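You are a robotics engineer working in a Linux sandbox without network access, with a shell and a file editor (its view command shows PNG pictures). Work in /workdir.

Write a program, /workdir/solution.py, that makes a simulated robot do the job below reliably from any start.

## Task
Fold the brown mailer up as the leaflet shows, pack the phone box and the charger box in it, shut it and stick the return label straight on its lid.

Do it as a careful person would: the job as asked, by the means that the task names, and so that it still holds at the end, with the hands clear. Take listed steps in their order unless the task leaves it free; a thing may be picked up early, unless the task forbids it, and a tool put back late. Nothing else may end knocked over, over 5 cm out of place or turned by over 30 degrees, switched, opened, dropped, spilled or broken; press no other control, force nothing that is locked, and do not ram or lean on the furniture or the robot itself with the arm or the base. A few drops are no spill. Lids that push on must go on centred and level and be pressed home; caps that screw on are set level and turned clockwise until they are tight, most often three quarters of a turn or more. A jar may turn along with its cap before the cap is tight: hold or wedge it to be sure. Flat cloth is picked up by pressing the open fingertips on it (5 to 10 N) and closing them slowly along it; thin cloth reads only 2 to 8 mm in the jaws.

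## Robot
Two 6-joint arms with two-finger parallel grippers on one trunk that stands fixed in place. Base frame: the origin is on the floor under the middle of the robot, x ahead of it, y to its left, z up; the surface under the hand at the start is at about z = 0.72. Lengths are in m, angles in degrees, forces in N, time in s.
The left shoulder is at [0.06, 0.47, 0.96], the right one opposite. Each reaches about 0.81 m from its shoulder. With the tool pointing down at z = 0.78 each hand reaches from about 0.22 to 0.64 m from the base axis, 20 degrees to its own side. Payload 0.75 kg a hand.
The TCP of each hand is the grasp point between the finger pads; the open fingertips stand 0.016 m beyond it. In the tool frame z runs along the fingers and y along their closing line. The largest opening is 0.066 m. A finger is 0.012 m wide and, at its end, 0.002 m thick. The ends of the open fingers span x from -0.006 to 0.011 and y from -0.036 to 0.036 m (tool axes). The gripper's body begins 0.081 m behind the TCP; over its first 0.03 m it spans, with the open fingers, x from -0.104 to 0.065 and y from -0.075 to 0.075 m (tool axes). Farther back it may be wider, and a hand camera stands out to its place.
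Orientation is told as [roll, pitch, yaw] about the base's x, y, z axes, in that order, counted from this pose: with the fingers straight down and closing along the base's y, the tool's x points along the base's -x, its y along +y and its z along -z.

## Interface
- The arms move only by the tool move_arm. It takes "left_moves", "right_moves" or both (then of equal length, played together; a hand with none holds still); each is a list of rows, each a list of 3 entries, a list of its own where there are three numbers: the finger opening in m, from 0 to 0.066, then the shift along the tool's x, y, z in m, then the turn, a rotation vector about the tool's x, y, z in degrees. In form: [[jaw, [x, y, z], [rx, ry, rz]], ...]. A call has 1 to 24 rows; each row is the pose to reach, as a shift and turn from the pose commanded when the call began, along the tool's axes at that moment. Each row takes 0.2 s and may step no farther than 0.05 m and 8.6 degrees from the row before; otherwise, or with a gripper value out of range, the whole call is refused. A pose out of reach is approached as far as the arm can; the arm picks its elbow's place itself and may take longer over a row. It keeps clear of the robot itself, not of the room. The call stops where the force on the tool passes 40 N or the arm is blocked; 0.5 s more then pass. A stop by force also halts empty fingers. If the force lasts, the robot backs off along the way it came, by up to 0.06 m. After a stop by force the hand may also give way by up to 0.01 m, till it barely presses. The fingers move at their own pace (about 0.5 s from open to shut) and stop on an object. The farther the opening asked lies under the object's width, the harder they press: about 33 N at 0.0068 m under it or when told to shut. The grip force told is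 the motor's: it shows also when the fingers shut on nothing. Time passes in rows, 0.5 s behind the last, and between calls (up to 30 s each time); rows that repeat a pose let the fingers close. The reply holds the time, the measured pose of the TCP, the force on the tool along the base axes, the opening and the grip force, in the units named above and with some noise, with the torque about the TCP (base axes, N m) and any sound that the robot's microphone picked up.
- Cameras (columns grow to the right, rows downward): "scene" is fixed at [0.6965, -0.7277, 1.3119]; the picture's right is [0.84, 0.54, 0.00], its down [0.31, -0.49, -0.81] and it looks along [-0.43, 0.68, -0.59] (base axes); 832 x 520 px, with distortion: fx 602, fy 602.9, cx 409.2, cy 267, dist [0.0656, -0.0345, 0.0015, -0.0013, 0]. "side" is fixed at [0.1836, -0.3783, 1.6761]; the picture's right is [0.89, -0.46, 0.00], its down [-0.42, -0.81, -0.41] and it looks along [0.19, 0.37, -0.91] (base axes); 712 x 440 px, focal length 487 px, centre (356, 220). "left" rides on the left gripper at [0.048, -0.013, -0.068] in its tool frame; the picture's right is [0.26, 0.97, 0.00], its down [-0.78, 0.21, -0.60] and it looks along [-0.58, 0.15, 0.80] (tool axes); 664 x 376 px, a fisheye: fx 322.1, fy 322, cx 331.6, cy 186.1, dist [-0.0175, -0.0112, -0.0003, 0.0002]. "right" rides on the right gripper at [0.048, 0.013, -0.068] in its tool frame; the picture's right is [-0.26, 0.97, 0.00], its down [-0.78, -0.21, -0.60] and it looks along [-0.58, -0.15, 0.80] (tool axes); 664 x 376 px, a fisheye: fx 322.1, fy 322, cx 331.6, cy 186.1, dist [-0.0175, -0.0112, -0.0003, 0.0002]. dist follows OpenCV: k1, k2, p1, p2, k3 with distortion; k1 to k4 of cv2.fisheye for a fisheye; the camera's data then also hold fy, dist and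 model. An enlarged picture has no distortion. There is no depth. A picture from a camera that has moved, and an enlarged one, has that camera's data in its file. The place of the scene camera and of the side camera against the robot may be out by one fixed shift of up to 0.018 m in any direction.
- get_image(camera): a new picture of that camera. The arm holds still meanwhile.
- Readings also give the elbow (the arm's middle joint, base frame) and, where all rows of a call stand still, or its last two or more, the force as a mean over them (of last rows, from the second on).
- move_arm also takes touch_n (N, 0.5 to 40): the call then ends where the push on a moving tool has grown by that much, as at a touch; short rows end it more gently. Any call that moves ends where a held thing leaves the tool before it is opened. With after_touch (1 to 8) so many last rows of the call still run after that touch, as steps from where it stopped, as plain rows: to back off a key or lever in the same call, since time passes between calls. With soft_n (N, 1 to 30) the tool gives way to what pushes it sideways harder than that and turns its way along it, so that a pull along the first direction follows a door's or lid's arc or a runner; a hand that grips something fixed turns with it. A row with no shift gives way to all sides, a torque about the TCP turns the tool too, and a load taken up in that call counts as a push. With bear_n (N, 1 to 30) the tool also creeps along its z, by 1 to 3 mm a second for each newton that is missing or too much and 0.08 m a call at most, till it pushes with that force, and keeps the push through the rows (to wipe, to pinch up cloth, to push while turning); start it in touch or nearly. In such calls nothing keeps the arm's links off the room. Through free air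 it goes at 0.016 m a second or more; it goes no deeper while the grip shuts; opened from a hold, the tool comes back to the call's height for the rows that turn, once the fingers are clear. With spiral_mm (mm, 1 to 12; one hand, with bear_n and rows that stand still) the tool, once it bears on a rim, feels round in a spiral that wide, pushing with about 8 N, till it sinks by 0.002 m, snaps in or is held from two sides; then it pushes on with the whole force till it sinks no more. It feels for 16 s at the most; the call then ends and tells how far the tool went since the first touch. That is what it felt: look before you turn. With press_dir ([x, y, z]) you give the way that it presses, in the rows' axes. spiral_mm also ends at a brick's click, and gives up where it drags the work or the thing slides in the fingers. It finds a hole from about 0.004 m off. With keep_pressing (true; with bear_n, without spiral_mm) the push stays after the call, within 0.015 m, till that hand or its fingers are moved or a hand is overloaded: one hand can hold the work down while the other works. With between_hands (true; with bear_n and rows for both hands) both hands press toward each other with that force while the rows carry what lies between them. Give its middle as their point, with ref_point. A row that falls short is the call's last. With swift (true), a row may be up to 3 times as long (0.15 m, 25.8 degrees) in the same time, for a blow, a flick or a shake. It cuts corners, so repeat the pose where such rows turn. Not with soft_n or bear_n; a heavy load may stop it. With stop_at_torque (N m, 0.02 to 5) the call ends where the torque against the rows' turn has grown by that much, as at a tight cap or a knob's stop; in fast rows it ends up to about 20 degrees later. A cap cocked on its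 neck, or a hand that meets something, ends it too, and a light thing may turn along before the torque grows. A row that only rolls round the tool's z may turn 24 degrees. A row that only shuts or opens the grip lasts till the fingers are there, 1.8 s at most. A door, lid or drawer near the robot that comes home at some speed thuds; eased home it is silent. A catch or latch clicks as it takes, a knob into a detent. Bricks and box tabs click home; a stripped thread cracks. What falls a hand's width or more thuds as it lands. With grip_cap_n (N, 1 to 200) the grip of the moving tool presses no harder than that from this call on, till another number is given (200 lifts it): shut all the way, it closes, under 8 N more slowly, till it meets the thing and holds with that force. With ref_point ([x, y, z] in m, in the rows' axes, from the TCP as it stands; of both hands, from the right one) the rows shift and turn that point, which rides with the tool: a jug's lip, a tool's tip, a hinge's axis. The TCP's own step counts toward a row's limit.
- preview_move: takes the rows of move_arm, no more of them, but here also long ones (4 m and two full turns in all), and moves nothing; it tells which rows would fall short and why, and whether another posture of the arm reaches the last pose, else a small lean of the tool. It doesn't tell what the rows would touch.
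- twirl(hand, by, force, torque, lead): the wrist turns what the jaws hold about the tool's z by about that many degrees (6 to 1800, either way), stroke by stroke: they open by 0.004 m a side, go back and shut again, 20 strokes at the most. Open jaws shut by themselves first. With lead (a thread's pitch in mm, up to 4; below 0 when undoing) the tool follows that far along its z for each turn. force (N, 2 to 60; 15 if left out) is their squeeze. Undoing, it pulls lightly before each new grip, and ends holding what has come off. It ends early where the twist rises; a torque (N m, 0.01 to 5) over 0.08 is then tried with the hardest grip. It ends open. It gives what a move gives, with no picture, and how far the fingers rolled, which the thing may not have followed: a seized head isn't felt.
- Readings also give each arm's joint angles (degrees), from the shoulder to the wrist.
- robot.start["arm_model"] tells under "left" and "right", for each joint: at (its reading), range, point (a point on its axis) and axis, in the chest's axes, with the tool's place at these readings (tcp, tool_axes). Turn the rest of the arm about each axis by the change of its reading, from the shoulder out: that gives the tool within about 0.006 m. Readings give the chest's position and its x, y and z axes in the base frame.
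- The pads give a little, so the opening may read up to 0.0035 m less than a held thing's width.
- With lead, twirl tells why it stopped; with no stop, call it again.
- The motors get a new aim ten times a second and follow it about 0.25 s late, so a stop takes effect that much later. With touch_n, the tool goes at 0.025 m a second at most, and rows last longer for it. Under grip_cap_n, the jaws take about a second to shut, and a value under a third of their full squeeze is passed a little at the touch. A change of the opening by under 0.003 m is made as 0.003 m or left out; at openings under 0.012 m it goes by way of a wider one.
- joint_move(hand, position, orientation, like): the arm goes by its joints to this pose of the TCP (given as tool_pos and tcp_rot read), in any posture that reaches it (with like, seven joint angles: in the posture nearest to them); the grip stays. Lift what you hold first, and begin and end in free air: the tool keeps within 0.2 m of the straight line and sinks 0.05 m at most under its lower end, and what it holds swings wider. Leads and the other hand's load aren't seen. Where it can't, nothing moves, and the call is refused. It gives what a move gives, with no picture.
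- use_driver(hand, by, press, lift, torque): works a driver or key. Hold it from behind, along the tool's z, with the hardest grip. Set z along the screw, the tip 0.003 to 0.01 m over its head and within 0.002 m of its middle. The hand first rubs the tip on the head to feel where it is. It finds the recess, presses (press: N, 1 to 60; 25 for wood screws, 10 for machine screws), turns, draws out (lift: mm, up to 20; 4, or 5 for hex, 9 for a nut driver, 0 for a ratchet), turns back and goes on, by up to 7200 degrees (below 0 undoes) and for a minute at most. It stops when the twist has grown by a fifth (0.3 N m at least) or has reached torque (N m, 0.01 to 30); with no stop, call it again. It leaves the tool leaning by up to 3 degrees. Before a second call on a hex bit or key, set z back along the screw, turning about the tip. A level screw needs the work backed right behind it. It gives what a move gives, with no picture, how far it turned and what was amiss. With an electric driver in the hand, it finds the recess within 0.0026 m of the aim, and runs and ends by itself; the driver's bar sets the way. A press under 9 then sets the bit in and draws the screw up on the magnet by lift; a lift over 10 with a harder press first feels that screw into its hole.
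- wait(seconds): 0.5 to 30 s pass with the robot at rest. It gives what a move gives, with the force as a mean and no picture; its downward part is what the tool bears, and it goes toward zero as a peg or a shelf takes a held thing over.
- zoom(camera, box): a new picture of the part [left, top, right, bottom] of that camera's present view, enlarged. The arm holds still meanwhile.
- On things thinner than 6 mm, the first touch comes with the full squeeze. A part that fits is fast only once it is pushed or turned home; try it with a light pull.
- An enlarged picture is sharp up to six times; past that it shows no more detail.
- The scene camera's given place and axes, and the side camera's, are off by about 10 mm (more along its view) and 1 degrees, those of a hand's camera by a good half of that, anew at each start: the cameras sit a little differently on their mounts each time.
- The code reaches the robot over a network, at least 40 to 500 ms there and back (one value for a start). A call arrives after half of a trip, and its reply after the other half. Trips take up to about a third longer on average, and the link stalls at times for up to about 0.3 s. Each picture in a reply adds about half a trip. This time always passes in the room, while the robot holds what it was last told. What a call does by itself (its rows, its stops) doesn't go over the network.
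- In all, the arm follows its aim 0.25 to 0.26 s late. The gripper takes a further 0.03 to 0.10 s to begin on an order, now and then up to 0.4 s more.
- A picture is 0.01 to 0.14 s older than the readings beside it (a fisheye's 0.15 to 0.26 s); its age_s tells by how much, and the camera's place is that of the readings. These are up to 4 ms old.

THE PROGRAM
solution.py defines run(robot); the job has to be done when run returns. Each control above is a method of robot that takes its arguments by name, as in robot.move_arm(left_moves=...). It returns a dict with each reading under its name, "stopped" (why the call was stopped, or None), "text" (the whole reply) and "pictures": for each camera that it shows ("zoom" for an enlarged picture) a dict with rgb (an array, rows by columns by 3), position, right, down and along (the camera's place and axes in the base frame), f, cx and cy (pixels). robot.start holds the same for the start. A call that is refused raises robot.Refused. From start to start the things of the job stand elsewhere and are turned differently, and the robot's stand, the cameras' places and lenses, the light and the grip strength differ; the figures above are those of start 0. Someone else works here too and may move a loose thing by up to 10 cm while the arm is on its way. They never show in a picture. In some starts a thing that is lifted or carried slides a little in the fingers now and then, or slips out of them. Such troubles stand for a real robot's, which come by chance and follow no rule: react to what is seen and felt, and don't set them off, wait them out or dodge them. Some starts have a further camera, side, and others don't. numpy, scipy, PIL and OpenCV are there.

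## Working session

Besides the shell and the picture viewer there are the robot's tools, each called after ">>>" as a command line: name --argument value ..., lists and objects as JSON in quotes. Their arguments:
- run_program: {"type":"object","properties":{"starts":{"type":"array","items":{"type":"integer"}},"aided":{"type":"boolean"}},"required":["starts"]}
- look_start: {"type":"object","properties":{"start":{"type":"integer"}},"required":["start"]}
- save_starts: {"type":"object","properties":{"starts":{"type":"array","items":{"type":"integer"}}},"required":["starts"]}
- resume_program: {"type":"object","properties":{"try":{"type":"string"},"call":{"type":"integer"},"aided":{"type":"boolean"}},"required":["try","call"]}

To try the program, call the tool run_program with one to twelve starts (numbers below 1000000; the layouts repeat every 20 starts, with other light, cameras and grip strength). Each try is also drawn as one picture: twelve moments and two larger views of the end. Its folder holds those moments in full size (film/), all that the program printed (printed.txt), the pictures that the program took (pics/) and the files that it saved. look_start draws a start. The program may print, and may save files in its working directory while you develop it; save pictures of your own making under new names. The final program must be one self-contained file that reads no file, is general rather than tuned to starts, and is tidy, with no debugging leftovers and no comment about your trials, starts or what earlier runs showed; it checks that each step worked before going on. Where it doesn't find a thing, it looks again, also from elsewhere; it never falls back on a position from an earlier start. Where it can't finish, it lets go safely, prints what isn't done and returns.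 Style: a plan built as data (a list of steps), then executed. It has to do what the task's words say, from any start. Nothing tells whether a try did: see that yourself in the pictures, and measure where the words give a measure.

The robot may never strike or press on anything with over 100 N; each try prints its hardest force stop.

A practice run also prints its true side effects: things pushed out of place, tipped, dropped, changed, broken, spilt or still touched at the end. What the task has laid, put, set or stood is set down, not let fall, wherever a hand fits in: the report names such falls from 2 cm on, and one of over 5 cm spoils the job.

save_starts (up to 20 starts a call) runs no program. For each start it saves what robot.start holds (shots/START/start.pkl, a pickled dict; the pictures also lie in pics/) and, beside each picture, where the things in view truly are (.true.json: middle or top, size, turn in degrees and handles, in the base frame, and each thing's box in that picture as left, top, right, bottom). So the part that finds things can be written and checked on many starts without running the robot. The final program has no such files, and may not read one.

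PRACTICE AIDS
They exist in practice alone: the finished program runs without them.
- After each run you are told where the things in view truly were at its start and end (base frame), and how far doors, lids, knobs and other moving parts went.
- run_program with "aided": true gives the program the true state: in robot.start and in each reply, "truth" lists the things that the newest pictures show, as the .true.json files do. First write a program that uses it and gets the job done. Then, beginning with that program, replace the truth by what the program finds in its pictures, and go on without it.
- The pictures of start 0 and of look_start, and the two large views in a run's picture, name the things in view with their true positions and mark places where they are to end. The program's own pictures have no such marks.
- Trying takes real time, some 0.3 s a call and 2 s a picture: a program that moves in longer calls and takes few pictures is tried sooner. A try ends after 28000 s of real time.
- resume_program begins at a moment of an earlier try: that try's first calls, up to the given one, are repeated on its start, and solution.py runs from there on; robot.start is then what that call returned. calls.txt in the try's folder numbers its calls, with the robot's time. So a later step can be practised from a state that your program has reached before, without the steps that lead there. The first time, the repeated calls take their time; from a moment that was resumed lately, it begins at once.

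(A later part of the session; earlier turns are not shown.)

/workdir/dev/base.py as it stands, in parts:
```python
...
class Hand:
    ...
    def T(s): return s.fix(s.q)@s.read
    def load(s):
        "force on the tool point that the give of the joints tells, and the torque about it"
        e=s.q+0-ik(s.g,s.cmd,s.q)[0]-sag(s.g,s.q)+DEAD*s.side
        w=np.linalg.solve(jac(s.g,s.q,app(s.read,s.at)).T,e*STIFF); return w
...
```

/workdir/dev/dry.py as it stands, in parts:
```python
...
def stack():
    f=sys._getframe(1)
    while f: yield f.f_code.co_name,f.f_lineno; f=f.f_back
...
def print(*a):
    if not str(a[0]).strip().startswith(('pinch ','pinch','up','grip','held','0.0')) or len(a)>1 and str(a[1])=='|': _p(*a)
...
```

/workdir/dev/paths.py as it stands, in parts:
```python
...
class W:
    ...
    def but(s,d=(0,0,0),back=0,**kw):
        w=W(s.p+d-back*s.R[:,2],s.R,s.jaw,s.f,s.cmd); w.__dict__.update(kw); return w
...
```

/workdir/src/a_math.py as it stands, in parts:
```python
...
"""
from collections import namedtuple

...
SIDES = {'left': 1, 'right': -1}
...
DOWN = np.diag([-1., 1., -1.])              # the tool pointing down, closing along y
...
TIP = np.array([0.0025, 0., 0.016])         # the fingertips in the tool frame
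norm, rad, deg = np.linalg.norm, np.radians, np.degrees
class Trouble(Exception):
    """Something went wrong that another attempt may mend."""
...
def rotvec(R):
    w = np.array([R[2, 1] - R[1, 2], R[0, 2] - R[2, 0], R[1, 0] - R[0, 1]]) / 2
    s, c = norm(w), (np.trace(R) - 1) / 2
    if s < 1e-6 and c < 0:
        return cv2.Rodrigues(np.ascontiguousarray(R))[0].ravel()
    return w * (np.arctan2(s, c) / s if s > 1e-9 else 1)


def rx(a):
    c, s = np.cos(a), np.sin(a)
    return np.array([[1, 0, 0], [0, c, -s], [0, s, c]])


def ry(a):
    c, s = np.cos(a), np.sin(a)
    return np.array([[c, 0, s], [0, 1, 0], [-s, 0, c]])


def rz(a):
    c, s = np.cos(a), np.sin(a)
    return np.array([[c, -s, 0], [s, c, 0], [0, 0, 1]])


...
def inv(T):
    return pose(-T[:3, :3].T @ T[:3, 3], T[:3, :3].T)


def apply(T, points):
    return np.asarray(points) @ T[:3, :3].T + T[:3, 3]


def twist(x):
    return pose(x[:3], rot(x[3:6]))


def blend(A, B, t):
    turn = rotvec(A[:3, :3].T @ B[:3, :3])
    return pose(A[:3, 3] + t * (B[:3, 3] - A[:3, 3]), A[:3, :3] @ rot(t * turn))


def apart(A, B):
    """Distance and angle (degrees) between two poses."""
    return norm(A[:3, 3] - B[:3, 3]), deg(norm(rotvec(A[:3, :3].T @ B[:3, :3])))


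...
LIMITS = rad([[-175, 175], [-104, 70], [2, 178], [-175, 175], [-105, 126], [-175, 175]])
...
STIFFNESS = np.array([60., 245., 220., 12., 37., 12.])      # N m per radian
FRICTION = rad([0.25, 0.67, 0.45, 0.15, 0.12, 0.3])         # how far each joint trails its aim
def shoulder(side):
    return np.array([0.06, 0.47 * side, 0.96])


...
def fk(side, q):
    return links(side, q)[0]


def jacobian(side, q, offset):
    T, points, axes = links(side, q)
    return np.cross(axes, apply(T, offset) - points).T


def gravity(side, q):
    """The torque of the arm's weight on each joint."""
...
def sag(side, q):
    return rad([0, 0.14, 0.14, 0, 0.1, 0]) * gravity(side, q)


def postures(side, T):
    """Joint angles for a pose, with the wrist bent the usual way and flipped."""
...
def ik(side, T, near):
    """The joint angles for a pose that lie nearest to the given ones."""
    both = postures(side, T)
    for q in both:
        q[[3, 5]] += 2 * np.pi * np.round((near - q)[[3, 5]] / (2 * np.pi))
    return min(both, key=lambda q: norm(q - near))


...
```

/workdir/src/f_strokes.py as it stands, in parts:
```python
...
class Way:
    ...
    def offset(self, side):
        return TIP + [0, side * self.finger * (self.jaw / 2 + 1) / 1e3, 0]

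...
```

```bash
cd /workdir/src; cat > b_arms.py <<'E'
# ---------------------------------------------------------------- cameras

def camera_pose(camera):
    u, _, v = np.linalg.svd(np.array([camera['right'], camera['down'], camera['along']]).T)
    return pose(camera['position'], u @ v)


def project(camera, T, points):
    """Pixels of base-frame points, with the camera at pose T."""
    d, k = (np.asarray(points) - T[:3, 3]) @ T[:3, :3], camera.get('dist')
    if camera.get('model') == 'fisheye':
        r = np.hypot(d[..., 0], d[..., 1]) + 1e-12
        t = np.minimum(np.arctan2(r, d[..., 2]), 1.6)
        gain = t * np.polyval([*k[3::-1], 1], t * t) / r
        x, y = d[..., 0] * gain, d[..., 1] * gain
    else:
        x, y = (d[..., i] / np.maximum(d[..., 2], 1e-4) for i in (0, 1))
        if k is not None:
            r2 = np.minimum(x * x + y * y, 1.5)
            gain = np.polyval([k[4], k[1], k[0], 1], r2)
            x, y = (x * gain + 2 * k[2] * x * y + k[3] * (r2 + 2 * x * x),
                    y * gain + k[2] * (r2 + 2 * y * y) + 2 * k[3] * x * y)
    return np.stack([x * camera['f'] + camera['cx'], y * camera.get('fy', camera['f']) + camera['cy']], -1)


def sample(image, pixels):
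    x, y = (np.float32(pixels[..., i]) for i in (0, 1))
    return cv2.remap(image, x, y, cv2.INTER_LINEAR, borderMode=cv2.BORDER_REPLICATE)


# ---------------------------------------------------------------- driving the arms

Aim = namedtuple('Aim', 'pose jaw push')
Row = namedtuple('Row', 'command aim q')


class Arm:
    """One arm: its readings, its calibration and what it was last told."""

    def __init__(self, name):
        self.name, self.side = name, SIDES[name]
        self.calibration = np.zeros(21)     # camera mount, joint offsets, give under weight, shoulder mount
        self.trailing, self.trim, self.contact = np.zeros(6), np.zeros(6), TIP
        self.read = self.q = self.width = self.grip = self.row = None

    def update(self, reply):
        roll, pitch, yaw = rad(reply[self.name + '_tcp_rot'])
        self.read = pose(reply[self.name + '_tool_pos'], rz(yaw) @ ry(pitch) @ rx(roll) @ DOWN)
        self.q = rad(reply[self.name + '_joint angles'])[[0, 1, 3, 4, 5, 6]]
        self.width, self.grip = reply[self.name + '_gripper_width'], reply[self.name + '_grasp_force']

    def error(self, q, calibration=None):
        """What takes a pose as read to the true pose."""
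        c = self.calibration if calibration is None else calibration
        offsets, mount = c[6:12].copy(), pose(shoulder(self.side))
        offsets[[1, 2, 4]] += c[12:15] * gravity(self.side, q)[[1, 2, 4]]
        return mount @ twist(c[15:]) @ inv(mount) @ fk(self.side, q + offsets) @ inv(fk(self.side, q))

    def pose(self):
        return self.error(self.q) @ self.read

    def stay(self, jaw):
        """Take the present pose as the commanded one."""
        self.row = Row(self.read, Aim(self.pose(), jaw, np.zeros(3)), self.q)

    def solve(self, T, near):
        """Joint angles for a true pose. At a limit of the wrist, the fingertips still get there."""
        q = ik(self.side, T, near)
        for _ in range(2):
            target = inv(self.error(q)) @ T
            q = ik(self.side, target, q)
        allowed = np.clip(q, LIMITS[:, 0] + 0.02, LIMITS[:, 1] - 0.02)
        if np.abs(allowed - q)[3:].max() > rad(15) or q[1] > LIMITS[1, 1] + rad(6) or q[2] < rad(12):
            raise Trouble(f'a pose is out of the {self.name} arm\'s reach')
        if (allowed != q)[3:].any():
            q[3:] = allowed[3:]
            for _ in range(3):
                miss = apply(target, self.contact) - apply(fk(self.side, q), self.contact)
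                q[:3] += np.linalg.solve(jacobian(self.side, q, self.contact)[:, :3], miss)
        return q

    def plan(self, aim, before):
        """The row for an aim, allowing for the joints' sag, friction and give."""
        q = self.solve(aim.pose, before)
        self.trailing = np.clip(self.trailing + (q - before) / rad(0.15), -1, 1)
        give = jacobian(self.side, q, self.contact).T @ aim.push / STIFFNESS
        return Row(fk(self.side, q - sag(self.side, q) + FRICTION * self.trailing + self.trim + give), aim, q)


def between(a, b, t):
    return Aim(blend(a.pose, b.pose, t), a.jaw + t * (b.jaw - a.jaw), a.push + t * (b.push - a.push))


class Driver:
    """Moves the arms through true poses."""

    def __init__(self, robot):
        self.robot, self.sounds = robot, []
        self.arms = {side: Arm(name) for name, side in SIDES.items()}
        self.take(robot.wait(seconds=0.5))
        for arm in self.arms.values():
            arm.stay(arm.width)

    def take(self, reply):
        for arm in self.arms.values():
            arm.update(reply)
        if reply.get('heard'):
            self.sounds.append(str(reply['heard']))
        return reply

    def move(self, ways, step=30, turn=7, hold=0, **options):
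        """Lead each arm through its list of aims, by at most step mm and turn degrees a row."""
        rows = {arm: [arm.row] for arm in ways}
        for aims in zip(*ways.values()):
            legs = [(arm, rows[arm][-1].aim, aim) for arm, aim in zip(ways, aims)]
            count = int(np.ceil(max(max(*np.divide(apart(a.pose, b.pose), (step / 1e3, turn)),
                                        norm(b.push - a.push) / 4, 1) for _, a, b in legs) - 1e-6))
            for arm, a, b in legs:
                for t in np.arange(1, count + 1) / count:
                    rows[arm].append(arm.plan(between(a, b, t), rows[arm][-1].q))
        queue = list(zip(*rows.values()))[1:]
        queue += queue[-1:] * hold
        while queue:
            queue = self.send(list(ways), queue, options)

    def send(self, arms, queue, options):
        """Play one call's worth of rows and return those that are left."""
        i, last = 0, [arm.row for arm in arms]
        while i < min(len(queue), 24):
            if any(max(np.divide(apart(a.command, b.command), (0.049, 8.4))) > 1 for a, b in zip(last, queue[i])):
                queue.insert(i, [b._replace(command=blend(a.command, b.command, 0.5)) for a, b in zip(last, queue[i])])
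            else:
                i, last = i + 1, queue[i]
        moves = {}
        for k, arm in enumerate(arms):
            steps = [(rows[k].aim.jaw, inv(arm.row.command) @ rows[k].command) for rows in queue[:i]]
            moves[arm.name + '_moves'] = [[float(np.clip(jaw, 0, 0.066)), T[:3, 3].tolist(),
                                           deg(rotvec(T[:3, :3])).tolist()] for jaw, T in steps]
        reply = self.take(self.robot.move_arm(**moves, **options))
        stopped = str(reply['stopped'] or '')
        if stopped:
            i = min(i, int(next(iter(re.findall(r'row (\d+)', stopped)), i)))
        for arm, row in zip(arms, queue[i - 1]):
            arm.row = row
            if stopped or f'{arm.name} hand out of reach' in reply['text']:
                arm.stay(row.aim.jaw)
        if stopped and 'held thing' not in stopped:
            raise Trouble(stopped)
        return queue[i - 1 if stopped else i:]

    def settle(self, arms):
        """Trim the commands until the fingertips are where they are meant to be."""
        for _ in range(3):
            off = [a for a in arms if norm(apply(a.pose(), TIP) - apply(a.row.aim.pose, TIP)) > 0.0012]
            if not off:
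                return
            for arm in off:
                miss = arm.row.q - ik(arm.side, arm.read, arm.q)
                large, onward = np.abs(miss) > rad(0.06), np.sign(miss) * arm.trailing > 0.5
                arm.trim = arm.trim + np.clip(miss * np.where(onward, 0.9, 0.4), -0.015, 0.015) * large
                arm.trailing = np.where(large, np.sign(miss), arm.trailing)
            self.move({arm: [arm.row.aim] for arm in off}, hold=1)

    def swing(self, arm, aim, flip=False):
        """Go to an aim by the joints, with the wrist bent the usual way or flipped."""
        arm.trim = np.zeros(6)
        if abs(aim.jaw - arm.row.aim.jaw) > 0.002:
            self.move({arm: [arm.row.aim._replace(jaw=aim.jaw)]})
        row = arm.plan(aim, postures(arm.side, aim.pose)[flip])
        arm.trailing = np.sign(row.q - arm.q)
        M = row.command[:3, :3] @ DOWN
        angles = [np.arctan2(M[2, 1], M[2, 2]), -np.arcsin(M[2, 0]), np.arctan2(M[1, 0], M[0, 0])]
        try:
            reply = self.take(self.robot.joint_move(
                hand=arm.name, position=row.command[:3, 3].tolist(), orientation=deg(angles).tolist(),
                like=np.insert(deg(row.q), 2, 0).tolist()))
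        except self.robot.Refused as refusal:
            raise Trouble(str(refusal)) from refusal
        arm.row = row
        if reply['stopped']:
            arm.stay(aim.jaw)
            raise Trouble(reply['stopped'])

    def wait(self, seconds):
        self.take(self.robot.wait(seconds=seconds))

    def photo(self, arm):
        """A picture of this hand's camera."""
        return View(self.take(self.robot.get_image(camera=arm.name))['pictures'][arm.name], arm)

    # The verbs of a stroke.

    def perform(self, stroke, side, frame):
        for who, verb, ways, options in stroke:
            getattr(self, 'do_' + verb)([self.arms[w * side] for w in who], frame, *ways, **options)

    @staticmethod
    def aim(arm, frame, way):
        arm.contact = way.offset(arm.side)
        push = frame[:3, :3] @ np.multiply(way.push, (1, arm.side, 1))
        return Aim(frame @ way.pose(arm.side), way.grip / 1e3, push)

    def do_go(self, arms, frame, *ways, **options):
        self.move({arm: [self.aim(arm, frame, way) for way in ways] for arm in arms}, **options)

    def do_turn(self, arms, frame, way, flip):
        for arm in arms:
            self.swing(arm, self.aim(arm, frame, way), flip)

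    def do_settle(self, arms, _):
        self.settle(arms)

    def do_relax(self, arms, _):
        for arm in arms:
            arm.trim = np.zeros(6)

    def do_dwell(self, _, __, seconds):
        self.wait(seconds)

    def do_feel(self, arms, _, least, most):
        for arm in arms:
            if not least <= arm.width * 1e3 <= most:
                raise Trouble(f'the {arm.name} hand does not hold what it should')

    def do_pinch(self, arms, frame, first, *ways):
        self.do_go(arms, frame, first.but(grip=first.jaw - 5), hold=3, grip_cap_n=7)
        extra = np.clip(arms[0].width * 1e3 - first.jaw, -5, 5)
        ways = [way.but(jaw=way.jaw + extra, grip=way.jaw + extra - 5) for way in ways]
        self.do_go(arms, frame, *ways, turn=8, hold=1)
        self.do_go(arms, frame, ways[-1].but((0, 0, 2)), hold=1)


E
sed -i 's/^from collections import namedtuple/import re\nfrom collections import namedtuple/' a_math.py; cd /workdir; grep -n "push" dev/base.py | head -5; python3 - <<'E'
import pickle
st=pickle.load(open('/workdir/shots/3/start.pkl','rb')); print(st.keys()); print({k:(v if k!='rgb' else v.shape) for k,v in st['pictures']['left'].items()})
L=pickle.load(open('/workdir/runs/056_start16/log.pkl','rb')); print(L[-1]['truth'][0]); print([t for t in L[-1]['truth'] if 'now' in t][0])
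E
```

```text
68:    def __init__(s,name): s.name=name; s.g=SIDE[name]; s.cal=np.zeros(21); s.q=None; s.side=np.zeros(6); s.trim=np.zeros(6); s.push=np.zeros(3); s.at=TIP
106:            h=s.h[n]; out=[(h.goal,h.jaw,h.push)]
141:                h=s.h[n]; h.cmd,h.jaw,h.goal,h.qc,h.push=rows[n][a:a+24][-1]
146:                for n in rows: h=s.h[n]; h.cmd=h.read.copy(); h.goal=h.T; h.qc=h.q; h.push=np.zeros(3)
182:def servo(h,q0,q1,push):
dict_keys(['stopped', 'text', 'time', 'left_tool_pos', 'left_tcp_rot', 'left_contact_force', 'left_wrist_torque', 'left_gripper_width', 'left_grasp_force', 'left_joint angles', 'left_elbow', 'right_tool_pos', 'right_tcp_rot', 'right_contact_force', 'right_wrist_torque', 'right_gripper_width', 'right_grasp_force', 'right_joint angles', 'right_elbow', 'chest position', 'chest axes', 'pictures', 'arm_model'])
{'position': array([0.3901, 0.2309, 1.046 ]), 'right': array([-0.2526,  0.9674,  0.0166]), 'down': array([0.7881, 0.1958, 0.5836]), 'along': array([ 0.5613,  0.1605, -0.8119]), 'f': 322.1, 'cx': 331.6, 'cy': 186.1, 'fy': 322.0, 'dist': array([-0.0175, -0.0112, -0.0003,  0.0002]), 'model': 'fisheye', 'age_s': 0.198, 'rgb': (376, 664, 3)}
{'name': 'brown mailer', 'centre': [0.311, 0.052, 0.721], 'size': [0.196, 0.113, 0.003], 'yaw': -90.0, 'tilt': 0, 'foot_top_z': [0.72, 0.723]}
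{'name': 'brown mailer left inner wall', 'centre': [0.309, 0.245, 0.722], 'handles': [[0.309, 0.266, 0.722]], 'moves': 'turns', 'axis': [1.0, 0.01, 0.0], 'pivot': [0.31, 0.216, 0.722], 'now': 0.0, 'shut_open': [90.0, 0.0]}
```

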